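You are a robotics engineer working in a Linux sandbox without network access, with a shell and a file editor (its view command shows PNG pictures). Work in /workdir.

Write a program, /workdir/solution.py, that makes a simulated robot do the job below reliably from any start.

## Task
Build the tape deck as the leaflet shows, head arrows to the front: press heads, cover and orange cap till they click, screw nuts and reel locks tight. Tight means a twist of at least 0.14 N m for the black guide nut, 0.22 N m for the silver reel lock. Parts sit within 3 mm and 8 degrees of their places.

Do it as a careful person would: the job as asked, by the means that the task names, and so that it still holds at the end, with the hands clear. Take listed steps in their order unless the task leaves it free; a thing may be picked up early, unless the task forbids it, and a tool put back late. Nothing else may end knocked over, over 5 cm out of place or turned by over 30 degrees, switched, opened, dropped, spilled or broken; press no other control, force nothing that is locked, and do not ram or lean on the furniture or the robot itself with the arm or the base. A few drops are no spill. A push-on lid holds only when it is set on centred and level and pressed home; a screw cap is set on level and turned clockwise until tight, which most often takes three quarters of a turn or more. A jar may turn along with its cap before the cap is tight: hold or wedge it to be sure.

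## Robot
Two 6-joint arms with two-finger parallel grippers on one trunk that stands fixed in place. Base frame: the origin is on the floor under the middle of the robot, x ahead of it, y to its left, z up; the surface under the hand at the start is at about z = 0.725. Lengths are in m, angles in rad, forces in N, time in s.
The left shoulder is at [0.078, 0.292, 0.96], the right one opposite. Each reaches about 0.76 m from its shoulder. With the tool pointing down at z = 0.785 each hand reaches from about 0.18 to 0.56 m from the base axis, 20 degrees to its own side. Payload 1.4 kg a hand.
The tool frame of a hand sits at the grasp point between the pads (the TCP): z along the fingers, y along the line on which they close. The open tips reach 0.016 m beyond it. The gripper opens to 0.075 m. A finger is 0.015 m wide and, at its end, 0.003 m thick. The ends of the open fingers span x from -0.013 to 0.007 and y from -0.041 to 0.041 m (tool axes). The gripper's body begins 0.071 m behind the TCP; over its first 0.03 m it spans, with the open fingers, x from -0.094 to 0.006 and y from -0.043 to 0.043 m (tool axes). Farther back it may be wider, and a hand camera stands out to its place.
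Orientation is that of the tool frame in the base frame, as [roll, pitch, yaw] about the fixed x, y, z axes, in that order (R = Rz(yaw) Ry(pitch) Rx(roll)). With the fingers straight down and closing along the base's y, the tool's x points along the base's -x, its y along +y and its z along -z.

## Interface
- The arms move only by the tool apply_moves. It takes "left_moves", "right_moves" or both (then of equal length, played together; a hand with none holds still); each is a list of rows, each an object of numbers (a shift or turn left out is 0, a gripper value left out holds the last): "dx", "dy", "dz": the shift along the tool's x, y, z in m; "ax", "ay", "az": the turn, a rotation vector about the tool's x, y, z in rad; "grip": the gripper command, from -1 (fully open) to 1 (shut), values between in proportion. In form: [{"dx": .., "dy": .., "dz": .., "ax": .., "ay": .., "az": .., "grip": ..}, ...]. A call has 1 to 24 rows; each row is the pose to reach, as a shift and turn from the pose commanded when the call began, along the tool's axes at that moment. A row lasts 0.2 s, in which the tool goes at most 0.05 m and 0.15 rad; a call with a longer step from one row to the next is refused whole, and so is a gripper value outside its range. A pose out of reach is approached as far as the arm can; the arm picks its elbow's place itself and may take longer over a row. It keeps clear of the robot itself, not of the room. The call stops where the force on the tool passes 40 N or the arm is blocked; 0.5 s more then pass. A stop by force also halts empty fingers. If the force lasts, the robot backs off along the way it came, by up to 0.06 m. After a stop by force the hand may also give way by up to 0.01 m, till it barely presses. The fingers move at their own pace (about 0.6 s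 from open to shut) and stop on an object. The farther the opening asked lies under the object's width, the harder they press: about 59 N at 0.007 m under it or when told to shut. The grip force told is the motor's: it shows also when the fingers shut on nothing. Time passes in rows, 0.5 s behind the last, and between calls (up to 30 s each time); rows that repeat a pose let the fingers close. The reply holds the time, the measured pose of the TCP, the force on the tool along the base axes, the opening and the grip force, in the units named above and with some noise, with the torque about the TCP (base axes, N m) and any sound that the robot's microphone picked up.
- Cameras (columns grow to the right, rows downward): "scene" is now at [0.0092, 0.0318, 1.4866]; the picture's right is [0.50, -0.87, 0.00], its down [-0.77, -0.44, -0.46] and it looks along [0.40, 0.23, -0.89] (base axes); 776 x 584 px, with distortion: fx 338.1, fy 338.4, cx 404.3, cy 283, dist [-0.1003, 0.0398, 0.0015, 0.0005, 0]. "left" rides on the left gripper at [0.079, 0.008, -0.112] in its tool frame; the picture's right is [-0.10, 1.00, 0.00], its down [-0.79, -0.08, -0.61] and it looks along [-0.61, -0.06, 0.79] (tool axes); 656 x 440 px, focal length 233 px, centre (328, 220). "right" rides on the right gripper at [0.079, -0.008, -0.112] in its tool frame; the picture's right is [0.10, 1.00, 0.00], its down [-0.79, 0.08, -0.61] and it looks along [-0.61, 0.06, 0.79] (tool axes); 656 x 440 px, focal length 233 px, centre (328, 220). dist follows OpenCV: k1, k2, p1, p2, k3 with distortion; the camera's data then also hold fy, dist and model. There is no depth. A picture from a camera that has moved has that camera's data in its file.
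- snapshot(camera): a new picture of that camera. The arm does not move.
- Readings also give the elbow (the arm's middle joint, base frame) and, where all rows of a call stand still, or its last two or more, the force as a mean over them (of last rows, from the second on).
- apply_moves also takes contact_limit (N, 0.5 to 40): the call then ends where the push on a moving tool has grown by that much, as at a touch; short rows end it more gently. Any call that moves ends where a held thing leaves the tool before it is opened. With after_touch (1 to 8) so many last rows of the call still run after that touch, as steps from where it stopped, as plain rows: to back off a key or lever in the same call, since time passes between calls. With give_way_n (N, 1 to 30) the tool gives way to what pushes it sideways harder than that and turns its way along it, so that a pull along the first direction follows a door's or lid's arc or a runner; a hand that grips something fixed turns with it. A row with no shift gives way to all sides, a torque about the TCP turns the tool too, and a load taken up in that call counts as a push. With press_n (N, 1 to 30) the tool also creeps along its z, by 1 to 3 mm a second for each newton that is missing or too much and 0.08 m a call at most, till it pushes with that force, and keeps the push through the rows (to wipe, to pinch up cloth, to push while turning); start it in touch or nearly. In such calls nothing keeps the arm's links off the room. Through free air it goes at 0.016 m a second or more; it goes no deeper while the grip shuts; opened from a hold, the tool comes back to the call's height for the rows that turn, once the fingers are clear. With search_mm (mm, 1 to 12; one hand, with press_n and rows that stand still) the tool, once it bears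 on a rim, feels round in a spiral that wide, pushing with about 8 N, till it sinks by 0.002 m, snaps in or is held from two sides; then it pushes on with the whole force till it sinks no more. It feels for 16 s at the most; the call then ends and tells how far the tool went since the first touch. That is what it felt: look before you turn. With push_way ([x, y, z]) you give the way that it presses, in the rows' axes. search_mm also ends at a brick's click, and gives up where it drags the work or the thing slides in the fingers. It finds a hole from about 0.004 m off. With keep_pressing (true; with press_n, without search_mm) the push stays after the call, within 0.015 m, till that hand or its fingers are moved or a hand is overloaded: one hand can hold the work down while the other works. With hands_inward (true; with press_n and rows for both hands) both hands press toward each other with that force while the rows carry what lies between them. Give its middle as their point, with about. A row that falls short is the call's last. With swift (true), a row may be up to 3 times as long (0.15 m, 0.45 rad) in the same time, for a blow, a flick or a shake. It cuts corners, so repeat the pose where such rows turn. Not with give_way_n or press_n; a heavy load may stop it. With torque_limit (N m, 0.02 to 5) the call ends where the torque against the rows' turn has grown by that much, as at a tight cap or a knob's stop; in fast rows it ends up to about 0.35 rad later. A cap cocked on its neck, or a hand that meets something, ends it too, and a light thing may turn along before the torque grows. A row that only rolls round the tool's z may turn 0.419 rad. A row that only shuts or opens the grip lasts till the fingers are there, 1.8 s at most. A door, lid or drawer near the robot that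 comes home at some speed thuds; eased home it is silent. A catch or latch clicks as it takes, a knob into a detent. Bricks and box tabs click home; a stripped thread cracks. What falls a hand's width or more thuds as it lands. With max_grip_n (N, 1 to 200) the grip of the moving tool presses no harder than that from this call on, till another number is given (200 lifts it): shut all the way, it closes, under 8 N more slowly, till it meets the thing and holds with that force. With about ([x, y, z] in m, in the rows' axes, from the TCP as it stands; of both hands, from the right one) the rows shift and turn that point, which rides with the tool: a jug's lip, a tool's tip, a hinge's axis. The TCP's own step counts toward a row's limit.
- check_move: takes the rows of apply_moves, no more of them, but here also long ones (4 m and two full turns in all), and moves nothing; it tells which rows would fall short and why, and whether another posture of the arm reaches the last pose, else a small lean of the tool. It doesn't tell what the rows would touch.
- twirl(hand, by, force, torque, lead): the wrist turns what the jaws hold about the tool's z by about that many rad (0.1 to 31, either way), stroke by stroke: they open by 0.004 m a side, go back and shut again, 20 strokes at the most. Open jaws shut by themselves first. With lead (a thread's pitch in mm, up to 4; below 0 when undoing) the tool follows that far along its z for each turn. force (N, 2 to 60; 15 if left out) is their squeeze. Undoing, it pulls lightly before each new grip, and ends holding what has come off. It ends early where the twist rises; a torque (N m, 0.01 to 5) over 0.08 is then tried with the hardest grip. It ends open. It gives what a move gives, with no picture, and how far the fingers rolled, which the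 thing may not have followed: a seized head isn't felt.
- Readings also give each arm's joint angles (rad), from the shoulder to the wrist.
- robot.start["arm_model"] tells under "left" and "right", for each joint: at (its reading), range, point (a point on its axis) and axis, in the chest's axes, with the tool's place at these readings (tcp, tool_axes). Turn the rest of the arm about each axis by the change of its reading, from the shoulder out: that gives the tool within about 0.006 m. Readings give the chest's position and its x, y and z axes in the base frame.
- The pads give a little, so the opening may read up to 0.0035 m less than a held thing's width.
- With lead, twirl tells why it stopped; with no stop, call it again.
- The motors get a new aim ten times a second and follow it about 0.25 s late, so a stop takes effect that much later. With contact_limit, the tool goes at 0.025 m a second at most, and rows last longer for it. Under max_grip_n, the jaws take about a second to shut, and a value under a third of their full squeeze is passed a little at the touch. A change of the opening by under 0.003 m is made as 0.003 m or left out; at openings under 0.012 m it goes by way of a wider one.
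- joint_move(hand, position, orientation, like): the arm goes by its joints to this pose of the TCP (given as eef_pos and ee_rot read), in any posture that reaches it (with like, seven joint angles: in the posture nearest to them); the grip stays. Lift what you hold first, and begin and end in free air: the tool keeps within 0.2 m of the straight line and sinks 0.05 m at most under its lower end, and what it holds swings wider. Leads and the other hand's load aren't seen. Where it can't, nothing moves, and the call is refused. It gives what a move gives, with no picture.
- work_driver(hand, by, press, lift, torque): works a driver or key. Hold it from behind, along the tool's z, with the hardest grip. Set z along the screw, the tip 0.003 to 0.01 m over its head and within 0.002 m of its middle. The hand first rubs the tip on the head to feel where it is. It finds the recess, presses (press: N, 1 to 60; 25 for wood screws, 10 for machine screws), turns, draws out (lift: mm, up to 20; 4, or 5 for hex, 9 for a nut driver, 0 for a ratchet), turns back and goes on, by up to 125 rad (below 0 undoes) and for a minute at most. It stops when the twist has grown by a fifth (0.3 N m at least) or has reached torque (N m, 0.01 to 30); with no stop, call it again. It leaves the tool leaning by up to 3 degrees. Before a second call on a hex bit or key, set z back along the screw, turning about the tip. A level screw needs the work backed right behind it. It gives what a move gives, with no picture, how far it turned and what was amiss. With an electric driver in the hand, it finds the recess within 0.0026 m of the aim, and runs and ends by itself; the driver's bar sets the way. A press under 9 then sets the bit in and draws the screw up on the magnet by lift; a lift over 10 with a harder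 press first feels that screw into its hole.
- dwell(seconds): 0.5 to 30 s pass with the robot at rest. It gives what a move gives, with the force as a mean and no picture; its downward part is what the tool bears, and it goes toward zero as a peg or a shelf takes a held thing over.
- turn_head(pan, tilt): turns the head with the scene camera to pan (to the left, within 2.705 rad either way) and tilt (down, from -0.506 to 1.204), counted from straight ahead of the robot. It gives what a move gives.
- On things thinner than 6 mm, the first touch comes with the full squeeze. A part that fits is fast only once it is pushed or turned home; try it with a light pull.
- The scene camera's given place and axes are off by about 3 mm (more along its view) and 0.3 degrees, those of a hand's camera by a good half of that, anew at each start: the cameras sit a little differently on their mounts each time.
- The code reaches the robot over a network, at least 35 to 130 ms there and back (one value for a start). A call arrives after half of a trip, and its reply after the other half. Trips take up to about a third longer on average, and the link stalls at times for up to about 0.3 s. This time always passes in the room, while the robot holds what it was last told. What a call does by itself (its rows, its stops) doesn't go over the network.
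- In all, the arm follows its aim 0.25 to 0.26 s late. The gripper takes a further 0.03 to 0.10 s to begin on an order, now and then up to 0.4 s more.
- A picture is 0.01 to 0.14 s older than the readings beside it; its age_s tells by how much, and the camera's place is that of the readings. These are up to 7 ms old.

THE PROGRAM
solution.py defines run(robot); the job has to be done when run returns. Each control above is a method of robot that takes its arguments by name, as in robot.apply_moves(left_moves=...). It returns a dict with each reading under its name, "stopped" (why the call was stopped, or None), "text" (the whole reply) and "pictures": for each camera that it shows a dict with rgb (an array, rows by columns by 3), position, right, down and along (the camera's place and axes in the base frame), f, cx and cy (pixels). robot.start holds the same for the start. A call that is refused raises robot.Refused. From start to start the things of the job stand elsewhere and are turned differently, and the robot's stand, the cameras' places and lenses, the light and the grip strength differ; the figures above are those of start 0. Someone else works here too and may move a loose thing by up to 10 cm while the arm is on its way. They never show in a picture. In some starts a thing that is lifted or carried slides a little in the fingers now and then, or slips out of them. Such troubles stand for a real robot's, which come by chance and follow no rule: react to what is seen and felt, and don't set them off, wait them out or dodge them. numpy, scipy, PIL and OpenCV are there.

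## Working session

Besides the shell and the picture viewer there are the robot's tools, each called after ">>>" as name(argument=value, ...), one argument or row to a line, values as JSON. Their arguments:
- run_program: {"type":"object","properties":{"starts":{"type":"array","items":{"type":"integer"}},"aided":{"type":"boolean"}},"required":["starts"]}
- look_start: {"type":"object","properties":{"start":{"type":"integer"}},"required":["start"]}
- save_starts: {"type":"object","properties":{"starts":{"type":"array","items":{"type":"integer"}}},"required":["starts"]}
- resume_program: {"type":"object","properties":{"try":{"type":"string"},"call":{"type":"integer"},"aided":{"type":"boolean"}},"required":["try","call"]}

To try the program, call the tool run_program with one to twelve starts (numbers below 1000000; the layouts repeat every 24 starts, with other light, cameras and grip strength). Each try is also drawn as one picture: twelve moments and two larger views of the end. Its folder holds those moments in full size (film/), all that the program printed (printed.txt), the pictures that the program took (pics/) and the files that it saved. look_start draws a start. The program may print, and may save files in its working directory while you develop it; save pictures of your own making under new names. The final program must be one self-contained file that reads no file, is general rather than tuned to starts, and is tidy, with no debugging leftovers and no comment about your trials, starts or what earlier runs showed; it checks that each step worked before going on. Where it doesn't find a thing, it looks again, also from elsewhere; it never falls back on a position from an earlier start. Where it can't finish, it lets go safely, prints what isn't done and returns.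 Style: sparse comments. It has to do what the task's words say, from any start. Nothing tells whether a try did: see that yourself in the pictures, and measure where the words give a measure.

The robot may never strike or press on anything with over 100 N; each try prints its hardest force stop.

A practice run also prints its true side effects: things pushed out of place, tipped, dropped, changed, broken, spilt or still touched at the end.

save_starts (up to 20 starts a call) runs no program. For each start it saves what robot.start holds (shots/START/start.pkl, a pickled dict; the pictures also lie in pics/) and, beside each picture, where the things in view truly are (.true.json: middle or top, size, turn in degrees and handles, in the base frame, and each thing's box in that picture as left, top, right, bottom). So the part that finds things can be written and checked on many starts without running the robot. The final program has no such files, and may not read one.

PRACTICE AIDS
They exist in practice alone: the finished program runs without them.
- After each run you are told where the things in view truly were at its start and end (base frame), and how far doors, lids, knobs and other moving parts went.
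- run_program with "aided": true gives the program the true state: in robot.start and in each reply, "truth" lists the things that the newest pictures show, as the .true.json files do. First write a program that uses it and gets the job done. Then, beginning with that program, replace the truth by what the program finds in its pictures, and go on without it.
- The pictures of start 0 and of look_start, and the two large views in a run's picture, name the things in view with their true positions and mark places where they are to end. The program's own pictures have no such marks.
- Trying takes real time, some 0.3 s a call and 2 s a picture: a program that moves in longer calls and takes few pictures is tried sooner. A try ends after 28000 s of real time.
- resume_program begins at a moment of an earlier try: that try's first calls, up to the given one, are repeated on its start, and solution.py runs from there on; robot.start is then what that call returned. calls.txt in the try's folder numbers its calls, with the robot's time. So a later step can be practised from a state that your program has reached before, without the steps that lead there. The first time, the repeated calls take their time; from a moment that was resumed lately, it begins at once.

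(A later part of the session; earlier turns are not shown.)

```bash
cd /workdir; cat src/20_models.py; cat dev/rec.py dev/trace.py dev/full.py dev/e5.py
```

```text
# ---------------------------------------------------------------- shapes

# How the colour changes across an edge, from its outer to its inner side.
ANY = np.zeros(3)
BRIGHT = np.array([.3, .5, .2])
DARK = -BRIGHT
WARM = np.array([1., 0., -1.])
RED = np.array([1., -1., 0.])

# Hues as log(red / green) and log(green / blue), in light under which the deck's top has the colour SLATE.
HUES = {"grey": (.05, .06), "slate": (-.04, -.03), "board": (-.28, .22), "wood": (.19, .35), "green": (-.6, .52),
        "red": (1.05, .14), "brass": (.25, .68), "orange": (.6, .62), "brown": (.4, .3), "pink": (.55, .1),
        "teal": (-.7, -.05)}
MIRRORS = {"grey": 1, "steel": 1, "brass": 1, "ground": -1}  # metal shows its own hue only where it mirrors the sky
SLATE = np.array([87., 91., 94.])


class Shape:
    """Solids, with the edges (point, tangent, outward, tint, spread) and painted faces that a camera finds."""

    def __init__(self):
        self.solids = Solids()
        self.edges = np.zeros((0, 13))
        self.faces = {}
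        self.drums = []
        self.words = []

    @staticmethod
    def rows(points, tangent, out, tint, spread):
        n = len(points)
        return np.column_stack([points] + [np.broadcast_to(v, (n, 3)) for v in (tangent, out, tint)]
                               + [np.full(n, spread)])

    @classmethod
    def stretch(cls, a, b, out, tint, spread, n):
        a, b = np.array(a, float), np.array(b, float)
        return cls.rows(a + (np.arange(n)[:, None] + .5) / n * (b - a), (b - a) / norm(b - a), out, tint, spread)

    def line(self, a, b, out, tint, n, spread=1.):
        self.edges = np.vstack([self.edges, self.stretch(a, b, out, tint, spread, n)])

    def outline(self, points, z, tint, step, spread=1.):
        """A closed polygon, counter-clockwise."""
        points = np.c_[points, np.full(len(points), z)]
        for a, b in zip(points, np.roll(points, -1, 0)):
            along = (b - a) / norm(b - a)
            self.line(a + along, b - along, np.cross(along, UP), tint, max(1, round(norm(b - a) / step)), spread)

    def ring(self, r, z, tint, at=(0, 0), n=32, spread=1.):
        out = circle(n)
        self.edges = np.vstack([self.edges, self.rows(r * out + (*at, z), np.cross(UP, out), out, tint, spread)])

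    def face(self, paint, points, normal=UP):
        rows = np.c_[points, np.broadcast_to(normal, np.shape(points))]
        self.faces[paint] = np.vstack([self.faces.get(paint, np.zeros((0, 6))), rows])

    def drum(self, r, low, high, sides=None, at=(0, 0), rims=False):
        """Its edges are its sides, if they have a tint, and with rims those parts of them that are contours."""
        self.solids += Solids.hull(np.vstack([r * circle(16) + (*at, z) for z in (low, high)]))
        if sides is not None:
            self.drums.append((np.array([*at, 0.]), r, low, high, sides, rims))

    def block(self, xs, ys, zs):
        self.solids += Solids.hull(corners(xs, ys, zs))

    def carrying(self, solids):
        """This shape with something standing on it."""
        both = copy.copy(self)
        both.solids, both.edges = self.solids + solids, self.edges[solids.top(self.edges) == 0]
        both.faces = {paint: face[solids.top(face) == 0] for paint, face in self.faces.items()}
        return both

    def seen_from(self, eye):
        edges = [self.edges]
        for centre, r, low, high, tint, rims in self.drums:
            d = (eye - centre)[:2]
            if rims:
                out = circle(32)
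                for z, way, spread in ((low, -1, 1.5), (high, 1, 1)):
                    contour = (out[:, :2] @ d > r) != (way * (eye[2] - z) > 0)
                    edges.append(self.rows(centre + r * out + z * UP, np.cross(UP, out), out, tint, spread)[contour])
            if norm(d) > max(1.2 * r, .25 * abs(eye[2] - high)):
                for side in (1, -1):
                    a = np.arctan2(d[1], d[0]) + side * np.arccos(r / norm(d))
                    out = np.array([np.cos(a), np.sin(a), 0])
                    foot = centre + r * out
                    edges.append(self.stretch(foot + (low + 1.5) * UP, foot + (high - 1.5) * UP, out, tint, 1.3,
                                              max(2, round((high - low) / 3.5))))
        return np.vstack(edges)


def rectangle(x0, x1, y0, y1):
    return [(x0, y0), (x1, y0), (x1, y1), (x0, y1)]


# Places on the deck: x to the right and y to the back as seen from its front, z up from its top.
PEGS = [(-60, -70), (-30, -70), (0, -70)]
COVER_PINS = [(-79, -70), (19, -70)]
CAPSTAN, PINCH_PIN = (56, -58), (64, -86)
POSTS = [(-130, -72), (130, -72)]
SPINDLES = [(-83, 45), (83, 45)]
PAINT = .7


def deck_shape():
    s = Shape()
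    s.block((-173, 173), (-124, 118.4), (BOARD_Z - DECK_Z, PAINT))
    s.face("slate", np.vstack([corners(range(-156, 157, 12), (0, 111), [PAINT]),
                               corners((-158, 158), range(-104, 112, 12), [PAINT])]))
    s.face("orange", corners(range(-160, 161, 10), [-113], [PAINT]))
    s.line((-160, -115.2, PAINT), (160, -115.2, PAINT), (0, -1, 0), WARM, 40)
    s.line((-160, -111, PAINT), (160, -111, PAINT), (0, 1, 0), WARM, 40)
    s.line((-160, 118.4, PAINT), (160, 118.4, PAINT), (0, 1, 0), ANY, 30, 1.5)
    for side in (1, -1):
        s.line((165 * side, -107, PAINT), (165 * side, 113, PAINT), (-side, 0, 0), WARM, 30, 1.5)
    for at in SPINDLES:
        s.drum(29.8, 0, 11.7, at=at)
        s.face("black", 24 * circle(12) + (*at, 11.7))
        s.ring(29.8, PAINT, DARK, at, 36)
        s.ring(29.8, 11.7, DARK, at, 36)
        s.drum(3.8, 12, 44, ANY, at)
    for at in POSTS:
        s.drum(2.9, 0, 35, ANY, at)
    s.block((-85.6, 25.8), (-88.8, -51.2), (0, 6))
    s.outline(rectangle(-85.6, 25.8, -88.8, -51.2), 6, BRIGHT, 5, 1.5)
    for x, y in PEGS:
        s.block((x - 4.9, x + 4.9), (y - 5.9, y + 5.9), (6, 12.2))
        s.outline(rectangle(x - 4.9, x + 4.9, y - 5.9, y + 5.9), 12.2, ANY, 3.5)
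    for at in COVER_PINS:
        s.drum(2.45, 6, 15, ANY, at)
    s.drum(9.7, 0, 6, at=CAPSTAN)
    s.ring(9.7, 5.9, WARM, CAPSTAN, 20)
    s.drum(2.9, 6, 30, ANY, CAPSTAN)
    s.block((57, 102), (-92, -78), (0, 7))
    s.drum(2.9, 7, 32, ANY, PINCH_PIN)
    # lettering: its centre of brightness and half size
    s.words = [(-96.25, -28.7, 18, 7), (99.6, -28.9, 21, 7), (-60, -97.9, 15, 6.5), (-30.75, -97.8, 11, 6.5),
               (-.7, -97.8, 13, 6.5), (1.4, 103.8, 21, 9)]
    return s


def board_shape():
    s = Shape()
    s.block((-150, 150), (-350, 350), (-40, 0))
    s.outline(rectangle(-148.5, 148.5, -348.5, 348.5), 0, -RED, 8)
    return s


DECK, BOARD = deck_shape(), board_shape()
TABLE = Solids.hull(corners((100, 1200), (-1200, 1200), (TABLE_Z - 100, TABLE_Z)))
BODY = Solids.hull(corners((0, 170), (-470, 470), (600, 870))) + Solids.hull(corners((0, 125), (-470, 470), (870, 1100)))
STAND = Solids.hull([(x + 172 + z / 5, y, z) for x in (0, 100) for y in (-260, 260) for z in (-12, 300)])

FINGER = [(-7.5, 0, 16), (7, 0, 16), (-7.5, 3, 16), (7, 3, 16), (7, 0, -57), (7, 20, -57), (7, 20, -48),
          (-55, 0, -32), (-78, 0, -45), (-78, 0, -57), (-78, 20, -57), (-78, 20, -48)]
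FINGERS = [Solids.hull(np.array(FINGER) * (1, side, 1)) for side in (1, -1)]
PALM = (Solids.hull(corners((-94, 6), (-46, 46), (-100, -57)))
        + Solids.hull(corners((-74, -14), (-30, 30), (-240, -100))))
CAMERA_BOX = Solids.hull(corners((0, 98), (-22, 22), (-135, -105)))


def gripper(opening):
    return FINGERS[0].at(frame((0, opening / 2, 0))) + FINGERS[1].at(frame((0, -opening / 2, 0))) + PALM


def fingertips(T, opening):
    return put(T, corners((-7.5, 7), (-opening / 2 - 2, opening / 2 + 2), [16]))


def head_shape(paint):
    s = Shape()
    plan = [(8.9, 10.7), (-8.9, 10.7), (-8.9, -8), (-5, -10.1), (0, -10.7), (5, -10.1), (8.9, -8)]
    s.solids += Solids.hull([(x, y, z) for x, y in plan for z in (0, 20.8)])
    for z, way in ((0, -1), (20.8, 1)):
        s.outline(plan, z, ANY, 3, 1.5)
        s.face(paint, np.vstack([corners((-7, 7), (-6, 0, 5), [z]), corners((-6, 0, 6), [8.5], [z])]), way * UP)
        s.face(paint, corners([8.9 * way], (-5, 1, 8), (3, 10, 18)), (way, 0, 0))
        s.face(paint, corners((-6, 6), [10.3 * way], (3, 10, 18)), (0, way, 0))
    for x, y in plan[:3] + plan[-1:]:
        s.line((x, y, 2), (x, y, 19), (np.sign(x), np.sign(y), 0), ANY, 5, 1.5)
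    s.outline([(4.3, 2.7), (-4.3, 2.7), (0, -7.3)], 21, BRIGHT, 1.6, .7)
    s.face("steel", [(-1.3, .7, 21), (1.3, .7, 21), (0, -.5, 21), (0, -2.5, 21)])
    s.outline(rectangle(-5.5, 5.5, -6.5, 6.5), 0, DARK, 2.5)
    return s


def cover_shape():
    s = Shape()
    s.block((-56, 56), (-19, 19), (26, 28))
    s.outline(rectangle(-56, 56, -19, 19), 28, ANY, 5, 1.8)
    s.outline(rectangle(-50, 50, -3, 3), 28, WARM, 4)
    s.face("grey", corners(range(-52, 53, 13), (-14, 14), [28]))
    s.face("grey", corners(range(-39, 40, 13), (-10, 10), [26]), -UP)
    s.face("orange", corners(range(-48, 49, 8), [0], [28]))
    for side in (-1, 1):
        s.line((50 * side, -2, 28), (50 * side, 2, 28), (side, 0, 0), WARM, 4)
        s.block((-56, 56), (16.5 * side, 19 * side), (16.3, 26))
        s.line((-55, 19 * side, 16.3), (55, 19 * side, 16.3), (0, side, 0), ANY, 16, 1.8)
        s.face("grey", corners(range(-52, 53, 13), [19 * side], [22]), (0, side, 0))
        s.drum(6.1, 0, 26, ANY, (49 * side, 0))
        s.ring(6.1, 0, ANY, (49 * side, 0), 10, 1.5)
        s.face("grey", 6.1 * circle(8) + (49 * side, 0, 9), circle(8))
        for x in (-56, 56):
            s.line((x, 19 * side, 17), (x, 19 * side, 27), (np.sign(x), 0, 0), ANY, 4, 1.5)
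    return s


def round_shape(r, height, paint, tint=ANY, bore=None, faint=False):
    """With faint, its ends hardly stand out from its side."""
    s = Shape()
    s.drum(r, 0, height, tint, rims=faint)
    s.face(paint, np.vstack([r * circle(12) + (0, 0, z * height) for z in (.25, .75)]), np.vstack([circle(12)] * 2))
    for z, way in ((0, -1), (height, 1)):
        if not faint:
            s.ring(r, z, ANY, spread=1 if z else 1.5)
        s.face(paint, (r * .75 if bore is None else max(r * .75, (r + bore) / 2)) * circle(12) + (0, 0, z), way * UP)
        if bore:
            s.ring(bore, z, DARK, n=16, spread=1.3)
    if not bore:
        s.face("plain", 3.8 * circle(8) + (0, 0, height))
        s.ring(3.5, 0, ANY, n=16)
    return s


def pinch_shape():
    s = round_shape(14, 14, "black", bore=3.4)
    for z, way in ((0, -1), (14, 1)):
        s.ring(7, z, WARM, n=24)
        s.face("brass", 5.3 * circle(8) + (0, 0, z), way * UP)
    return s


def roller_shape():
    s = Shape()
    s.drum(10.8, 3.3, 12.7, ANY)
    for r, z in ((13, 1.6), (10.8, 8), (13, 14.4)):
        s.face("steel", r * circle(24) + (0, 0, z), circle(24))
    for inner, outer, way in ((3.3, 0, -1), (12.7, 16, 1)):
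        s.drum(13, *sorted((inner, outer)))
        s.ring(13, outer, ANY)
        s.ring(13, inner, ANY, spread=1.5)
        s.ring(3.7, outer, ANY, n=16, spread=.8)
        for paint in ("steel", "ground"):
            s.face(paint, 9.5 * circle(12) + (0, 0, outer), way * UP)
    return s


def reel_shape(paint):
    s = Shape()
    s.drum(63.5, 0, 10)
    s.ring(63.5, 10, ANY, n=80, spread=1.5)
    s.face(paint, 58.5 * circle(24) + (0, 0, 10))
    s.drum(18, 10, 22, DARK, rims=True)
    s.face("black", 13 * circle(12) + (0, 0, 22))
    s.face("black", 18 * circle(24) + (0, 0, 16), circle(24))
    s.ring(4.3, 22, DARK, n=16)
    return s


class Kind:
    """A sort of part. Its frame lies in the middle of its foot, with the deck's axes once it is in place."""

    def __init__(self, name, shape, size, tips, turns=None, reversible=False, rolls=None, widths=None):
        self.name, self.shape, self.size = name, shape, np.array(size, float)
        self.widths = np.array(widths or size)  # what it measures along each axis where the fingers take it
        self.middle = self.size[2] / 2 * UP
        self.tips = tips  # how far above the foot the fingertips stay
        self.turns = turns  # the turns about its axis that leave it the same; all if None
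        self.reversible = reversible
        self.radius = norm(shape.solids.points[:, :2]).max()
        self.bulk = Solids.hull(corners(*np.outer(size, (-.5, .5))) + self.middle) if turns else shape.solids
        yaws = np.arange(0, 360, 15) * DEG
        self.standing = [np.eye(4)] if turns is None else [spin(yaw) for yaw in yaws[:24 // len(turns)]]
        self.large = self.radius > 30
        tips = [(0, 90, 0), (0, -90, 0), (90, 0, 0), (-90, 0, 0), (0, 180, 0)][:5 if turns else 1]
        if self.large:
            tips, yaws = [(roll, 0, 0) for roll in rolls], np.arange(0, 360, 7.5 if turns else 30) * DEG
        self.fallen = [spin(yaw) @ frame(turn=np.array(tip) * DEG) for tip in tips for yaw in yaws]
        if not (self.large or turns or reversible):
            self.fallen.append(frame(turn=(0, np.pi, 0)))
        self.leaning = [spin(yaw) @ frame(turn=(0, 45 * DEG, 0)) for yaw in yaws if not (self.large or turns)]


ERASE, RECORD, PLAYBACK = (Kind(f"{paint} {name} head", head_shape(paint), (18, 21.5, 21), 9, [0])
                           for paint, name in (("black", "erase"), ("red", "record"), ("green", "playback")))
COVER = Kind("head cover", cover_shape(), (112, 38, 28), 16, [0, np.pi], rolls=(25, 50, 90, 115, 135, 155, 180),
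             widths=(10, 38, 11.7))
SLEEVE = Kind("capstan sleeve", round_shape(6.1, 22, "grey", bore=3.4), (12, 12, 22), 8, reversible=True)
PINCH = Kind("rubber pinch roller", pinch_shape(), (28, 28, 14), 3, reversible=True)
CAP = Kind("orange roller cap", round_shape(9.6, 10, "orange", WARM, faint=True), (19, 19, 10), 3.5)
SPACER = Kind("brass spacer", round_shape(7, 10, "brass", bore=3.4), (14, 14, 10), 3.5, reversible=True)
ROLLER = Kind("guide roller", roller_shape(), (26, 26, 16), 1, reversible=True)
NUT = Kind("black guide nut", round_shape(12.4, 13, "black", faint=True), (25, 25, 13), 4)
SILVER_REEL = Kind("full silver reel", reel_shape("steel"), (36, 36, 22), 11.5, rolls=(10, 22))
GOLD_REEL = Kind("empty gold reel", reel_shape("brass"), (36, 36, 22), 11.5, rolls=(10, 22))
LOCK = Kind("silver reel lock", round_shape(15.4, 14, "steel"), (31, 31, 14), 4)


class Step:
    """A part's place on the deck, the length of the pin that stands above it, and how the part is fixed."""

    def __init__(self, kind, at, seat, pin, fixing=None, torque=0):
        self.kind, self.seat, self.pin, self.fixing, self.torque = kind, frame((*at, seat)), pin, fixing, torque


LEAFLET = ([Step(kind, at, 6, 6, "click") for kind, at in zip((ERASE, RECORD, PLAYBACK), PEGS)]
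           + [Step(COVER, np.mean(COVER_PINS, 0), 6, 9, "click"),
              Step(SLEEVE, CAPSTAN, 6, 24), Step(PINCH, PINCH_PIN, 10, 22), Step(CAP, PINCH_PIN, 24, 8, "click")]
           + [Step(SPACER, at, 0, 35) for at in POSTS] + [Step(ROLLER, at, 10, 25) for at in POSTS]
           + [Step(NUT, at, 26, 9, "screw", .14) for at in POSTS]
           + [Step(kind, at, 12, 32) for kind, at in zip((SILVER_REEL, GOLD_REEL), SPINDLES)]
           + [Step(LOCK, at, 34, 10, "screw", .22) for at in SPINDLES])
KINDS = sorted({step.kind for step in LEAFLET}, key=lambda kind: (-kind.radius, kind.name))

# ---- dev recording
import pickle as _pk, time as _time
np.set_printoptions(suppress=True, precision=2, linewidth=220)
_out = open('out.txt', 'w')
LOG = []
class Rec:
    def __init__(s, robot):
        s.r = robot; s.start = robot.start; s.Refused = robot.Refused; s.n = 0; s.truth = {}; s.calls = []; s.last = None; s.pic = None; s.clock = 0
        s.note(robot.start)
    def note(s, r):
        if 'truth' in r and r['truth']: s.things = r['truth']
    def __getattr__(s, k):
        f = getattr(s.r, k)
        def g(**kw):
            r = f(**kw); s.n += 1; s.note(r); s.clock = r.get('clock', s.clock)
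            s.calls.append((s.n, k, kw, {a: b for a, b in r.items() if a not in ('pictures', 'truth')}))
            if k == 'snapshot':
                p = r['pictures'][kw['camera']]; s.pic = dict({a: b for a, b in p.items() if a != 'rgb'}, n=s.n, cam=kw['camera'])
            else:
                ex = {a: b for a, b in r.items() if a not in s.start and 'joints allow' not in a and 'mean force' not in a and a != 'truth' and a != 'stops so far' and not a.startswith('stopped')}
                if ex or r.get('stopped'): P('   !!', k[:5], str(r.get('stopped') or '').split('(left hand):')[-1][:60], str(ex or '')[:150])
            return r
        return g
R_ = None
def P(*a): print(R_.n if R_ else 0, *[round(float(x), 2) if isinstance(x, (float, np.floating)) else x for x in a], file=_out, flush=True)
def dump():
    _pk.dump(dict(log=LOG, calls=R_.calls, start={k: v for k, v in R_.start.items() if k != 'pictures'}), open('log.pkl', 'wb'))
_TAB={0: [0.2747, 0.1912, 1.0336, 0.3183, -0.1003, 0.9754], 1: [0.3115, 0.238, 0.9749, 0.2668, -0.061, 1.0151], 2: [0.2397, 0.487, 1.0292, 0.2569, -0.0906, 1.024], 3: [0.236, 0.4948, 0.9752, 0.2627, -0.0839, 1.0265], 4: [0.3073, 0.2484, 1.0272, 0.2702, -0.033, 0.9759], 5: [0.3197, 0.2322, 1.0042, 0.3138, -0.1122, 0.9754], 6: [0.2962, 0.2603, 1.0335, 0.2703, -0.0302, 1.0028], 7: [0.2296, 0.4999, 0.975, 0.2662, -0.0585, 0.9761], 8: [0.2381, 0.4885, 1.0052, 0.2661, -0.0619, 0.9752], 9: [0.2066, 0.5149, 0.9746, 0.3001, -0.3992, 0.9749], 10: [0.3252, 0.2249, 1.0121, 0.3187, -0.1002, 0.9755], 11: [0.1999, 0.5248, 1.0183, 0.2724, -0.0236, 0.9766], 12: [0.3162, 0.2362, 0.975, 0.2638, -0.0693, 0.9753], 13: [0.2288, 0.5001, 0.9747, 0.2703, -0.0343, 0.9758], 14: [0.2307, 0.4967, 0.9754, 0.2625, -0.0767, 0.9754], 15: [0.232, 0.498, 0.9751, 0.2701,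 -0.045, 0.9962], 16: [0.2414, 0.4852, 1.0075, 0.2565, -0.0952, 1.0226], 17: [0.232, 0.4999, 0.9756, 0.3191, -0.0966, 0.9757], 18: [0.1992, 0.5179, 1.0181, 0.2716, -0.0208, 0.9757], 19: [0.2391, 0.4929, 0.9743, 0.2573, -0.0828, 1.014], 20: [0.2283, 0.496, 1.0054, 0.3192, -0.0985, 0.9756], 21: [0.2302, 0.4931, 1.0216, 0.3148, -0.1086, 0.9756], 22: [0.2077, 0.5133, 1.0268, 0.2715, -0.0252, 1.0003], 23: [0.2525, 0.4739, 0.9756, 0.3194, -0.0987, 0.9767]}
def layout(robot): return min(_TAB,key=lambda k:norm(np.array(_TAB[k])-np.r_[robot.start['left_eef_pos'],robot.start['right_eef_pos']]))

import traceback as _tb
class Traced(Job):
    tag = 'start'; step = None
    def true(s, kind, near):
        things = getattr(s.robot, 'things', None)
        if not things: return None
        for t in things:
            if 'deck' in t['name']: s.TD = spin(t['yaw'] * DEG, (t['centre'][0] * 1e3, t['centre'][1] * 1e3, t['centre'][2] * 1e3 + 3))
        if not hasattr(s, 'TD'): return None
        C = s.deck @ inv(s.TD); c = [(put(C, np.array(t['centre']) * 1e3), t) for t in things if t['name'] == kind.name]
        if not c: return None
        p, t = min(c, key=lambda x: norm(x[0] - near))
        return p, t['yaw'] * DEG + yaw_of(C), t['tilt']
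    def err(s, part):
        t = s.true(part.kind, part.centre)
        if t is None: return f"tilt {tilt_of(part.pose) / DEG:.0f}"
        return f"t-e {(t[0] - part.centre).round(1)}" + (f" yaw {wrap(t[1] - yaw_of(part.pose)) / DEG:.0f}" if part.kind.turns else '') + f" tilt {t[2]}/{tilt_of(part.pose) / DEG:.0f}"
    def align(s):
        before = s.arm.pose; s.aligned = Job.align(s)
        LOG.append(dict(tag=s.tag, pic=s.robot.pic, truth=getattr(s.robot, 'things', None), q=s.arm.q, tool=s.arm.pose, cam=s.camera, deck=s.deck, board=s.board, opening=s.arm.opening,
                        aligned=s.aligned, aim=s.arm.aim, gain=s.arm.gain, done=[LEAFLET.index(x) for x in s.done], step=s.step, held=s.held and (s.held.kind.name, s.held.pose)))
        P('   look', s.tag, '' if s.aligned else 'NOT ALIGNED', twist(before, s.arm.pose)[:3])
        return s.aligned
    def orient(s): P('ORIENT'); Job.orient(s)
    def survey(s, kinds, near=None):
        s.tag = 'survey'; Job.survey(s, kinds, near)
        P('SURVEY', [k.name for k in s.missing(kinds)], '; '.join(f"{p.kind.name.split()[-2][:5]} {p.kind.name.split()[-1]} {p.score:.2f} {p.centre.round()} t{tilt_of(p.pose) / DEG:.0f}" for p in s.loose()))
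    def inspect(s, part):
        s.tag = 'above'; r = Job.inspect(s, part)
        P(' inspect', r and f"{r.score:.2f} moved {(r.centre - part.centre).round(1)} {s.err(r)}" or f"None at {part.centre.round()} was {part.score:.2f}", [(p.kind.name, round(float(p.score), 2)) for p in s.sightings if p.overlaps(part) and p is not r] or ''); return r
    def feel(s, h):
        C = Job.feel(s, h); p = s.arm.pose[:3, 3]; P(' feel', h, 'corr', (p - put(inv(C), p)).round(1), 'tips', fingertips(s.arm.pose, s.arm.opening)[:, 2].min() - h, 'Fz', s.arm.force[2], 'mount', s.arm.calibration.x[18:21].round(1), 'base', (s.arm.calibration.x[15:17] / DEG).round(2)); return C
    def find_between_fingers(s, part, guess):
        r = Job.find_between_fingers(s, part, guess)
        P('  between', 'blind' if r is part else round(float(r.score), 2), s.err(r), 'miss', twist(s.arm.pose, frame(r.centre) @ s.grip)[:3].round(1)); return r
    def approach(s, step):
        r = part, take, place, direct = Job.approach(s, step); c = s.arm.calibration; s.grip = frame(-part.centre) @ take.pose
        P(' plan', direct, part.centre.round(), 'pitch', round(pitch_of(take.pose) / DEG), 'take', round(take.cost), round(take.opening), (c.reading(take.pose) / DEG).round(), 'place', round(place.cost), round(place.opening), (c.reading(place.pose) / DEG).round()); return r
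    def pick(s, part, take):
        s.tag = 'pick'; Job.pick(s, part, take); P(' picked', s.arm.opening, 'tips', fingertips(s.arm.pose, s.arm.opening)[:, 2].min() - s.load.low)
    def watch_load(s, *a):
        old = s.load; Job.watch_load(s, *a); LOG[-1]['held'] = (s.held.kind.name, s.held.pose); LOG[-1]['taken'] = s.taken
        P('  load', s.held.score, 'ch', (s.load.centre - old.centre).round(1), s.err(s.load), *(('off', s.offset(LEAFLET[s.step]).round(1)) if s.tag == 'hover' else ()))
    def line_up(s, step, turn, aside, *a):
        s.tag = 'hover'; n = s.robot.n; Job.line_up(s, step, turn, aside, *a); s.aside = aside; s.passes = (s.robot.n - n) // 2
    def set_on(s, *a): s.tag = 'hover'; return Job.set_on(s, *a)
    def release(s, *a): s.tag = 'after'; return Job.release(s, *a)
    def set_down(s, place): P(' SETDOWN'); Job.set_down(s, place)
    def peck(s, step):
        e = s.err(s.load); d = Job.peck(s, step); P(' PECK', s.passes, s.aside[:2].round(1), 'depth', d, 'off', s.offset(step)[:2].round(1), 'F', s.arm.force, e); return d
    def click_home(s, step):
        n = len(s.robot.calls); r = Job.click_home(s, step); P(' CLICK', r, len(s.robot.calls) - n, repr(s.arm.heard), s.offset(step).round(1)); return r
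    def start_thread(s, step):
        h = heading_of(s.arm.pose); n = len(s.robot.calls); r = Job.start_thread(s, step); P(' THREAD', r, 'turned', round(wrap(h - heading_of(s.arm.pose)) / DEG), s.offset(step).round(1), [(c[3]['left_eef_pos'][2], c[3]['left_contact_force'][2]) for c in s.robot.calls[n:]]); return r
    def lower(s, step):
        r = Job.lower(s, step); P(' lowered', r, s.offset(step).round(1), s.arm.force); return r
    def regrip(s, foot, *a):
        m, f = s.arm.torque[2], s.arm.force; h = heading_of(s.arm.pose); Job.regrip(s, foot, *a)
        P('  stroke M', m, 'F', f, 'from', round(h / DEG), 'to', round(heading_of(s.arm.pose) / DEG), 'pads', (put(s.arm.pose, (0, 0, 10)) - foot).round(1), s.arm.opening)
    def tighten(s, step, foot):
        n = len(s.robot.calls); h = heading_of(s.arm.pose); r = Job.tighten(s, step, foot)
        P(' TIGHTEN', r, wrap(h - heading_of(s.arm.pose)) / DEG, [c[3]['left_ft_torque'][2] for c in s.robot.calls[n:]], s.robot.calls[-1][3]['left_gripper_force']); return r
    def sitting(s, step):
        s.tag = 'after'; p = Job.sitting(s, step); t = s.true(step.kind, p.centre); m = twist(s.seat(step), p.pose)
        P(' SITS', p.score, m[:3].round(1), round(m[5] / DEG), 'truth', t and ((t[0] - put(s.seat(step), step.kind.middle)).round(1), round(wrap(t[1] - yaw_of(s.deck)) / DEG), t[2])); return p
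    def carry_out(s, step):
        s.step = LEAFLET.index(step); P('==', s.step, step.kind.name, 'clock', s.robot.clock, 'cpu', round(_time.process_time())); Job.carry_out(s, step); dump()
    def give_up(s, part): P(' GIVEUP', part.score, part.centre.round(), round(tilt_of(part.pose) / DEG)); Job.give_up(s, part)
    def resume(s, step): P('RESUME'); return Job.resume(s, step)
_print = print
def print(*a, **k):
    if 'file' not in k: _print(R_.n, 'PRINT', *a, file=_out, flush=True)
    _print(*a, **k)
_run = run
def traced(robot, job):
    global R_, Job
    R_ = robot = Rec(robot); base = Job; P('layout', layout(robot))
    made = job(robot)
    try:
        for stage in (made.build, made.withdraw):
            try: stage()
            except (Setback, robot.Refused) as trouble: print(f"Stopped: {trouble}")
        print('todo', len(made.todo))
    except Exception: P(_tb.format_exc()); print(_tb.format_exc()[-500:])
    P('END', robot.clock, _time.process_time()); dump()

class J(Traced):
    def build(s):
        s.orient(); s.feel_deck(); s.survey(KINDS); failed = []
        while s.todo:
            try: s.carry_out(s.todo[0]); s.tick_off()
            except Setback as e:
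                print('SKIP', e); step = s.todo[0]; failed.append(step)
                try: s.recover(step)
                except Setback as e: print('recover failed', e)
                s.todo = [t for t in s.todo if t is not step and not (norm((t.seat - step.seat)[:2, 3]) < 1 and t.kind is not COVER)]
                if len(failed) > 1: break
        print('failed', [LEAFLET.index(t) for t in failed])
def run(robot): traced(robot, J)

class J(Traced):
    def build(s):
        first = {7: [0, 1, 2, 3], 12: [5, 6, 4, 0], 0: [8, 10, 12], 1: [14, 16], 3: [4, 5, 6], 2: [7, 9, 8, 10], 6: [7, 9, 8, 10], 11: [0, 1, 2, 3], 22: [7, 9, 11]}[layout(s.robot)]
        s.orient(); s.feel_deck(); s.survey(KINDS)
        for i in first:
            s.todo.remove(LEAFLET[i]); s.todo.insert(0, LEAFLET[i]); s.carry_out(s.todo[0]); s.tick_off()
        s.todo = []
def run(robot): traced(robot, J)
```

```bash
cd /workdir; cat src/30_vision.py src/35_search.py; cat dev/smoke.py dev/sm.py dev/ed.py
```

```text
# ---------------------------------------------------------------- vision

def lens_pose(picture):
    axes = np.column_stack([picture[k] for k in ("right", "down", "along")])
    return frame(np.array(picture["position"]) * 1e3, Rotation.from_matrix(axes).as_rotvec())


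class View:
    """A picture without distortion, and the camera's pose."""

    def __init__(self, picture, pose=None, gain=1.):
        self.f = picture["f"]
        self.centre = np.array([picture["cx"], picture["cy"]]) - .5
        self.rgb = np.float32(picture["rgb"])
        if np.any(picture.get("dist", 0)):
            lens = np.array([[self.f, 0, self.centre[0]], [0, self.f, self.centre[1]], [0, 0, 1]])
            real = lens.copy()
            real[1, 1] = picture.get("fy", self.f)
            self.rgb = cv2.undistort(self.rgb, real, np.array(picture["dist"]), None, lens)
        self.pose = lens_pose(picture) if pose is None else pose
        self.gain = gain

    def moved(self, pose):
        view = copy.copy(self)
        view.pose = pose
        return view

    @cached_property
    def light(self):
        return np.log(cv2.GaussianBlur(np.float32(self.rgb * self.gain), (0, 0), .6) + 12)

    @cached_property
    def paints(self):
        """For each paint, how well each pixel agrees with it."""
        u, v = -np.diff(self.light, axis=2).transpose(2, 0, 1)
        odds = np.array([-((u - a) ** 2 + (v - b) ** 2) / (2 * .06 ** 2) for a, b in HUES.values()])
        odds = np.exp(odds - odds.max(0))
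        paints = dict(zip(HUES, odds / odds.sum(0)))
        level = self.light.mean(2)
        glare, white = np.clip((self.rgb[..., 1:] - (225, 205)) / 15, 0, 1).transpose(2, 0, 1).astype(np.float32)
        neutral = paints["grey"] + paints["slate"]
        steel = np.maximum(paints["grey"] + np.clip(level - 4, .7, 1) * paints["slate"], glare * white)
        paints.update(black=neutral * np.clip((5.05 - level) / .65, .25, 1), grey=steel * (1 - .3 * glare),
                      steel=steel * np.clip((level - 3.5) / .9, 0, 1), brass=np.maximum(paints["brass"], .7 * glare),
                      slate=paints["slate"] + .3 * paints["grey"], red=paints["red"] + paints["pink"],
                      ground=np.maximum(sum(paints[name] for name in ("board", "green", "wood", "brown")), glare),
                      plain=.4 + .6 * np.exp(-(self.slopes ** 2).sum((2, 3)) / .07 ** 2))
        return paints

    @cached_property
    def slopes(self):
        light = cv2.GaussianBlur(self.light, (0, 0), .9)
        return np.stack(np.gradient(light, axis=(1, 0)), 2)

    def project(self, T, points):
        """Pixels and camera coordinates of points given in the frame T."""
        A = inv(self.pose) @ T
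        local = np.asarray(points, float) @ A[..., :3, :3].swapaxes(-1, -2) + (A[:, None, :3, 3] if A.ndim > 2 else A[:3, 3])
        return local[..., :2] / np.maximum(local[..., 2:], 5) * self.f + self.centre, local

    def sample(self, pixels, image=None, how=cv2.INTER_CUBIC):
        pixels = np.float32(pixels)
        return cv2.remap(self.rgb if image is None else image, pixels[..., 0], pixels[..., 1], how,
                         borderMode=cv2.BORDER_REPLICATE)

    def shows(self, T, points, blockers):
        pixels, local = self.project(T, points)
        inside = (local[:, 2] > 20) & (pixels > 4).all(1) & (pixels < np.array(self.rgb.shape[1::-1]) - 5).all(1)
        inside[inside] = ~blockers.hides(self.pose[:3, 3], put(T, points[inside]), 1.5)
        return inside

    def visible_edges(self, shape, T, blockers):
        eye = put(inv(T), self.pose[:3, 3])
        edges = shape.seen_from(eye)
        edges = edges[self.shows(T, edges[:, :3], blockers)]
        return edges[~shape.solids.hides(eye, edges[:, :3], -.35)]

    def pick(self, image, poses, points):
        column, row = np.rint(self.project(poses, points)[0]).astype(int).T
        return image[row.T.clip(0, image.shape[0] - 1), column.T.clip(0, image.shape[1] - 1)]

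    def normals(self, edges, T):
        at, along, out = (self.project(T, edges[:, :3] + .1 * way)[0] for way in (0, edges[:, 3:6], edges[:, 6:9]))
        along = (along - at) / (norm(along - at)[:, None] + 1e-12)
        normal = along[:, ::-1] * (1, -1)
        return at, along, normal * np.sign(((out - at) * normal).sum(1))[:, None]

    def rate(self, shape, poses, blockers):
        """How well the paints, and how well the edges, of the shape show at each of some nearby poses."""
        T = poses[len(poses) // 2]
        eye = put(inv(T), self.pose[:3, 3])
        eye, paint, count = eye / norm(eye), np.ones(len(poses)), 0
        for name, face in shape.faces.items():
            facing = face[:, 3:] @ eye
            rise = (2 * facing[:, None] * face[:, 3:] - eye) @ T[2, :3]
            face = face[(facing > .2) & (rise * MIRRORS[name] > .2) if name in MIRRORS else facing > .45, :3]
            if len(face):
                face = face[self.shows(T, face, blockers)]
                count += 1
                paint *= self.pick(self.paints[name], poses, face).mean(1) + .02 if len(face) > 2 else .1
        edges = self.visible_edges(shape, T, blockers)
        if len(edges) < 12:
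            return paint * 0, paint * 0
        _, along, normal = self.normals(edges, T)
        slopes = self.pick(self.slopes, poses, edges[:, :3])
        across, stray = (np.einsum("pnic,ni->pnc", slopes, way) for way in (normal, along))
        tint = edges[:, 9:12]
        response = np.where(tint.any(1), -(across * tint).sum(2), norm(across) / 1.7) - norm(stray) / 1.7
        weight = edges[:, 12] ** -2
        return paint ** (1 / max(count, 1)), np.tanh(np.maximum(response, 0) / .045) @ weight / weight.sum()

    def score(self, shape, poses, blockers):
        paint, edges = self.rate(shape, poses, blockers)
        return paint ** .7 * edges ** 1.3

    def match_edges(self, edges, T, reach):
        """For each edge point: the pixel where the picture has that edge, its normal, and a weight."""
        at, along, normal = self.normals(edges, T)
        steps = np.arange(-reach - 2, reach + 2.1, .5)
        across = at[:, None] + steps[:, None] * normal[:, None]
        profile = sum(self.sample(across + k * along[:, None]) for k in (-.8, 0, .8)) / 3
        slope = 2 * gaussian_filter1d(profile, 1.4, axis=1, order=1)
        tint = edges[:, None, 9:12]
        response = np.where(tint.any(2), -(slope * tint).sum(2), norm(slope) / 1.7)
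        best = (response * np.exp(-.5 * (steps / reach) ** 2))[:, 3:-3].argmax(1) + 3
        before, peak, after = (response[np.arange(len(best)), best + k] for k in (-1, 0, 1))
        fine = np.clip(.5 * (before - after) / np.minimum(before - 2 * peak + after, -1e-6), -1, 1)
        found = (peak > 1.5) & (np.abs(steps[best]) < reach)
        spread = edges[:, 12] * np.hypot(1, 6 / np.maximum(peak, 1))
        return edges[:, :3], at + normal * (steps[best] + fine / 2)[:, None], normal, found / spread ** 2

    def match_words(self, words, T):
        matches = []
        for x, y, a, b in words:
            patch = np.stack(np.meshgrid(np.arange(x - a, x + a + .1, .5), np.arange(y - b, y + b + .1, .5), PAINT), -1)
            patch = patch[:, :, 0]
            light = self.sample(self.project(T, patch)[0]) @ BRIGHT
            ink = np.maximum(light - 1.15 * np.percentile(light, 30, axis=0).mean(), 0)
            if ink.max() > 15:
                pixel = self.project(T, (patch * ink[..., None]).sum((0, 1)) / ink.sum())[0]
                matches.append(([(x, y, PAINT)] * 2, [pixel] * 2, np.eye(2), [6., 6.]))
        return matches

    def fit(self, shape, prior, doubt, blockers, reaches=(6, 4, 3, 2), start=None):
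        """Pulls the shape's pose onto the picture's edges; doubt is the prior pose's covariance."""
        T = prior if start is None else start
        firmness = np.linalg.inv(doubt)
        for k, reach in enumerate(reaches):
            if k % 2 == 0:
                edges = self.visible_edges(shape, T, blockers)
                words = [(x, y, a, b) for x, y, a, b in shape.words if self.shows(
                    T, corners((x - a, x, x + a), (y - b, y + b), [PAINT]), blockers + shape.solids.at(lift(T, -3))).all()]
            if len(edges) < 8:
                return Fit(prior, doubt, 0, 0)
            matches = [self.match_edges(edges, T, reach)] + self.match_words(words, T)
            points, pixels, normals, trust = (np.concatenate(column) for column in zip(*matches))
            for _ in range(3):
                at, local = self.project(T, points)
                depth = np.maximum(local[:, 2], 5)
                pull = np.c_[normals, -(normals * local[:, :2]).sum(1) / depth] * (self.f / depth)[:, None]
                pull = pull @ self.pose[:3, :3].T
                jacobian = np.c_[pull, np.cross(points @ T[:3, :3].T, pull)]
                miss = ((at - pixels) * normals).sum(1)
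                weighted = jacobian.T * (trust / (1 + (4 * miss / reach) ** 2))
                information = weighted @ jacobian + firmness
                T = nudge(T, -np.linalg.solve(information, weighted @ miss + firmness @ twist(prior, T)))
        hits = int(((trust > 0) & (np.abs(miss) < .8)).sum())
        return Fit(T, np.linalg.inv(information), hits, hits / len(miss))


class Fit:
    def __init__(self, pose, doubt, hits, share):
        self.pose, self.doubt, self.hits, self.share = pose, doubt, hits, share


def spread(shift, turn, heading=0.):
    """Covariance of a pose, from its deviations (mm and degrees) along the heading, across it and upwards."""
    axes = np.kron(np.eye(2), spin(heading)[:3, :3])
    return axes @ np.diag(np.r_[np.broadcast_to(shift, 3), np.broadcast_to(turn, 3) * DEG] ** 2) @ axes.T



# ---------------------------------------------------------------- finding things

class Part:
    def __init__(self, kind, pose, score=1.):
        self.kind, self.pose, self.score = kind, pose, score

    @property
    def centre(self):
        return put(self.pose, self.kind.middle)

    @cached_property
    def solids(self):
        return self.kind.shape.solids.at(self.pose)

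    @property
    def low(self):
        return self.solids.points[:, 2].min()

    @property
    def upright(self):
        return tilt_of(self.pose) < 10 * DEG

    @property
    def merit(self):
        """A large part outranks the small one that a detail of it resembles."""
        return self.score + .02 * min(self.kind.radius, 20)

    def width(self, tool):
        """What it measures between the fingers."""
        share, widths = np.abs(tool[:3, 1] @ self.pose[:3, :3]), self.kind.widths
        return widths[share.argmax()] if self.kind.turns else norm(share[:2]) * widths[0] + share[2] * widths[2]

    def overlaps(self, other):
        return (norm(self.centre - other.centre) < self.kind.radius + other.kind.radius
                and any(a.kind.bulk.distance(put(inv(a.pose), b.centre[None])) < b.kind.size.min() / 3
                        for a, b in ((self, other), (other, self))))


def resting(kind, turn, at):
    """The pose in which the part, turned like this, rests with its middle over a point of the ground."""
    T = turn @ frame(-kind.middle)
    return frame(at - put(T, kind.shape.solids.points)[:, 2].min() * UP) @ T


def shifted(T, shifts):
    poses = np.tile(T, (len(shifts), 1, 1))
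    poses[:, :3, 3] += shifts
    return poses


def square(reach, step):
    offsets = np.arange(-(reach // step), reach // step + 1) * step
    return corners(offsets, offsets, [0])


def flatness(view, point):
    """0 if the camera looks down on the point, up to 1 if it looks so flatly that heights pass for distances."""
    ray = view.pose[:3, 3] - point
    return np.clip(1 - ray[2] / norm(ray) / .5, 0, 1)


def recognise(view, kind, at, reach, blockers, turns):
    """The best match for a part that rests near this point in one of these ways."""
    ray = at - view.pose[:3, 3]
    shifts = square(reach, max(1.4, reach / 8, 1.4 * norm(ray) / view.f))
    stretch = (kind.size[0] / kind.size[1]) ** np.array([.5, -.5, 0]) if kind.large else 1
    guesses = []
    for turn in turns:
        offsets = put(spin(yaw_of(turn) if kind.large else 0), shifts * stretch)
        offsets[:, 2] = .8 * flatness(view, at) * offsets @ ray / norm(ray)
        poses = shifted(resting(kind, turn, at), offsets)
        scores = view.score(kind.shape, poses, blockers)
        guesses.append(Part(kind, poses[scores.argmax()], scores.max()))
    guesses.sort(key=lambda part: -part.score)
    parts = [refine(view, part, blockers) for part in guesses[:8] if part.score > max(.12, .6 * guesses[0].score)]
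    part = max(parts, key=lambda part: part.score, default=Part(kind, frame(at), 0))
    if parts and at[2] < BOARD_Z + 5:
        part.score *= min(1, isolation(view, part, blockers) + .12) ** (.5 if part.upright else 1 if kind.large else 2)
    if parts and kind.large and not part.upright:
        part.score *= min(1, view.shows(np.eye(4), part.solids.points, blockers).mean() + .12)
    return part


def isolation(view, part, blockers):
    """The share of bare ground just outside the part's outline; where a known thing shows there, that counts by half."""
    points = part.solids.points
    rim = points[ConvexHull(view.project(np.eye(4), points)[0], qhull_options="QJ").vertices]
    rim = np.vstack([rim, (rim + np.roll(rim, 1, 0)) / 2])
    rim = rim + 3 * (rim - part.centre) / norm(rim - part.centre)[:, None]
    beyond = rim + .2 * part.kind.large * (rim - view.pose[:3, 3])
    return np.where(view.shows(np.eye(4), beyond, blockers), view.pick(view.paints["ground"], np.eye(4), rim), .5).mean()


def transparency(view, part, deck, blockers):
    """How well those edges of the deck show that the part would hide."""
    behind, edges = Shape(), view.visible_edges(DECK, deck, blockers)
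    behind.edges = edges[part.solids.hides(view.pose[:3, 3], put(deck, edges[:, :3]), 1.5)]
    return view.rate(behind, shifted(deck, square(1, 1)), Solids())[1].max()


def refine(view, part, blockers, raised=0.):
    """The match near a guess for a part that rests so much higher than the guess."""
    kind, tilt = part.kind, tilt_of(part.pose)
    leaning = tilt > 4 * DEG if kind.large else 15 * DEG < tilt % (np.pi / 2) < 75 * DEG
    turn = (12, 12, 12) if leaning else (.4, .4, .01 if kind.turns is None and part.upright else 12)
    doubt = spread((5, 5, 4 if leaning else .5 + kind.radius / 40 + 4 * flatness(view, part.centre)), turn)
    reaches = (7, 5, 3, 2, 2, 2) if kind.large else (4, 3, 2, 2)
    pose = view.fit(kind.shape, lift(part.pose, raised), doubt, blockers, reaches, part.pose).pose
    return Part(kind, pose, view.score(kind.shape, pose[None], blockers)[0])


def likely_spots(view, kind, floor, blockers, by_colour):
    """The points of a grid (3 mm apart) over which the part's paints, or else any edges, stand out; best first."""
    paints = [paint for paint, face in kind.shape.faces.items()
              if paint not in ("plain", "ground") and face[:, 2].max() > kind.size[2] - 1]
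    image = sum(view.paints[paint] for paint in paints) if by_colour else (1 - view.paints["plain"]) / .6
    chance = view.pick(image, np.eye(4), floor + (1.7 if by_colour else 1) * kind.middle)
    size = min(kind.size[0] / 2, 30) / 3
    chance = cv2.GaussianBlur(chance, (0, 0), .6 * size) - cv2.GaussianBlur(chance, (0, 0), 1.6 * size)
    if not by_colour:
        ring = np.abs(norm(np.indices((61, 61)).T - 30) - (kind.size.max() / 2 + 10) / 3) < 1
        chance *= cv2.filter2D(view.pick(view.paints["ground"], np.eye(4), floor), -1, ring / ring.sum()) ** 2
    peaks = (chance == cv2.dilate(chance, np.ones((int(size) * 2 + 1,) * 2))) & (chance > .08)
    spots = floor[peaks][np.argsort(-chance[peaks])]
    near = norm(spots - view.pose[:3, 3]) < 380 + 2 * kind.radius
    return spots[near & view.shows(np.eye(4), spots + 2 * kind.middle, blockers)]


def plan_view(height, step):
    return np.stack(np.meshgrid(np.arange(190, 800, step), np.arange(-800, 800, step), height), -1)[:, :, 0].astype(float)


def find_deck(view, shape):
    """The deck in the scene camera's picture."""
    grid = plan_view(DECK_Z, 5)
    slate = view.pick(view.paints["slate"] + view.paints["grey"], np.eye(4), grid)
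    near_board = cv2.blur(view.pick(view.paints["board"], np.eye(4), grid), (40, 120))
    chance = cv2.blur(slate.clip(0, 1), (46, 46)) * np.sqrt(near_board.clip(0))
    centre, guesses = grid.reshape(-1, 3)[chance.argmax()], []
    for yaw in np.arange(0, 360, 5) * DEG:
        poses = shifted(spin(yaw, centre), square(90, 7.5))
        paint, edges = view.rate(shape, poses, Solids())
        guesses.append(((paint * (edges + .3)).max(), poses[(paint * (edges + .3)).argmax()]))
    fits = [view.fit(shape, T, spread((15, 15, 2), (.4, .4, 5)), Solids(), (6, 4, 3, 2, 2, 2))
            for _, T in sorted(guesses, key=lambda guess: -guess[0])[:10]]
    best = max(fits, key=lambda fit: fit.hits)
    if best.share < .45:
        raise Setback("the deck is not to be seen")
    return best.pose


def lock_on(view, shape, deck, doubt, blockers):
    """The deck in the picture of a camera that may look some degrees aside from where it is thought to."""
    angles = np.arange(-8, 8.1, 1) * DEG
    poses = np.array([swing(deck, view.pose[:3, 3], turn) for turn in corners(angles, angles, angles)])
    paint, edges = view.rate(shape, poses, blockers)
    fits = [view.fit(shape, deck, doubt, blockers, (10, 6, 4, 3, 2, 2), poses[k])
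            for k in np.argsort(-paint * (edges + .3))[:12:2]]
    return max(fits, key=lambda fit: fit.hits)


def find_board(view, deck):
    grid = plan_view(BOARD_Z, 4)
    green = view.pick(view.paints["board"] - view.paints["wood"] / 2, np.eye(4), grid)
    green = cv2.blur(green, (75, 175), borderType=cv2.BORDER_CONSTANT) * (norm(grid - deck[:3, 3]) < 200)
    if green.max() < .1:
        raise Setback("the board is not to be seen")
    centre = grid.reshape(-1, 3)[green.argmax()]
    return view.fit(BOARD, frame(centre), spread((15, 15, 1), (.2, .2, 3)), DECK.solids.at(deck), (8, 5, 3, 2)).pose
# mock robot, stubbed vision: only catches Python errors in the motion code
import sys,os,random,types;sys.path.insert(0,'/workdir/dev');os.chdir('/tmp')
import plans,pickle,numpy as np
g={};exec(open('/workdir/solution.py').read(),g);globals().update({k:v for k,v in g.items() if k[:2]!='__'})
n=int(sys.argv[1]);W=plans.world(n);st=pickle.load(open(f'/workdir/shots/{n}/start.pkl','rb'));random.seed(n);K={k.name:k for k in KINDS}
class Fake:
    Refused=KeyError;start=st
    def __init__(s): s.T={h:frame(np.array(st[h+'_eef_pos'])*1e3,Rotation.from_euler('xyz',st[h+'_ee_rot']).as_rotvec()) for h in('left','right')};s.m=inv(s.T['left'])@lens_pose(st['pictures']['left']);s.gap=.075;s.stop=0
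    def rep(s,stopped=None):
        r={k:v for k,v in st.items() if k!='pictures'};r.update(stopped=stopped,heard='snap' if random.random()<.6 else None,left_finger_gap=s.gap,left_ft_torque=[0,0,random.random()*.5])
        for h,T in s.T.items():
            A=T.copy();A[2,3]=max(A[2,3],s.floor) if h=='left' else A[2,3];r[h+'_eef_pos']=list(A[:3,3]/1e3);r[h+'_ee_rot']=list(Rotation.from_matrix(T[:3,:3]).as_euler('xyz'))
        return r
    floor=0
    def apply_moves(s,left_moves=None,right_moves=None,**k):
        h='left' if left_moves else 'right';w=(left_moves or right_moves)[-1];s.T[h]=s.T[h]@frame(np.array([w['dx'],w['dy'],w['dz']])*1e3,(w['ax'],w['ay'],w['az']));s.gap=max(.0375*(1-w['grip']),.012)
        return s.rep('force' if random.random()<s.stop else None)
    def joint_move(s,hand,position,orientation,like): s.T[hand]=frame(np.array(position)*1e3,Rotation.from_euler('xyz',orientation).as_rotvec());return s.rep()
    def snapshot(s,camera):
        p=dict(st['pictures'][camera])
        if camera=='left': C=s.T['left']@s.m;p.update(position=C[:3,3]/1e3,right=C[:3,0],down=C[:3,1],along=C[:3,2])
        return dict(pictures={camera:p})
F=Fake();Job.align=lambda s:True;Job.holds=lambda s,w:random.random()<.97;Job.find_between_fingers=lambda s,p,q:p
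Job.watch_load=lambda s,x:None
Job.sitting=lambda s,step:Part(step.kind,s.seat(step),float(s.tried is step and random.random()<.9))
def inspect(s,p): s.look();return p
Job.inspect=inspect;Job.tried=None;so=Job.set_on
def set_on(s,step,place): s.tried=step;so(s,step,place)
Job.set_on=set_on;Job.scan=lambda s,v,b,f,kinds,thorough=False:s.sightings.extend(Part(K[p.kind.name],p.pose,.9) for p in W.sightings if K[p.kind.name] in kinds and not any(q.overlaps(p) for q in s.sightings))
def orient(s): s.arm=s.arms[0];s.board=W.board;s.arm.calibration.deck=W.deck;s.look()
Job.orient=orient;fd=Job.feel_deck
def feel_deck(s):
    F.floor=DECK_Z+12;fd(s);F.floor=0;F.stop=.02
Job.feel_deck=feel_deck
for p in W.sightings:
    if not p.upright: p.pose=frame(p.centre*(1,1,0)+(0,0,725));p.__dict__.pop('solids',None)
run(F)
# sm.py run...: one line per step
import sys,re,glob
for run in sys.argv[1:]:
  for d in sorted(glob.glob(f'/workdir/runs/{run}*'),key=lambda d:int(d.split('start')[1])):
    T=open(d+'/out.txt').read();parts=re.split(r'\n\d+ == ',T);out=[]
    for p in parts[1:]:
        i=p.split()[0];n=lambda w:len(re.findall(w,p));s=''
        for tag,w,norm in(('i',' inspect ',2),('g','GIVEUP',0),('S','SURVEY',0),('P',' picked ',1),('k',' PECK ',1),('T','TIGHTEN',1),('R','RESUME',0),('x','NOT ALIGNED',99),('F','passed its limit',0),('L','left the tool',0),('H',"heard': '(?!snap'})",0),('O','ORIENT',0)):
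            if n(w)>norm: s+=f'{tag}{n(w)}'
        if s: out.append(f'{i}:{s}')
    end=re.findall(r'END (\S+) (\S+)',T);todo=re.findall(r'todo (\d+)',T)
    print(d.split('/')[-1],'todo',todo,end,'CRASH' if 'Traceback' in T else '',' '.join(out))
    for m in re.findall(r'(\d+) PRINT (?!todo)(.*)',T): print('     ',m[0],re.sub(r'stopped in row.*?hand\):','',m[1])[:90])
def sub(f,a,b):
    f='/workdir/'+f if f.startswith(('src','dev')) else f
    s=open(f).read();assert s.count(a)==1,(f,a,s.count(a));open(f,'w').write(s.replace(a,b))
```

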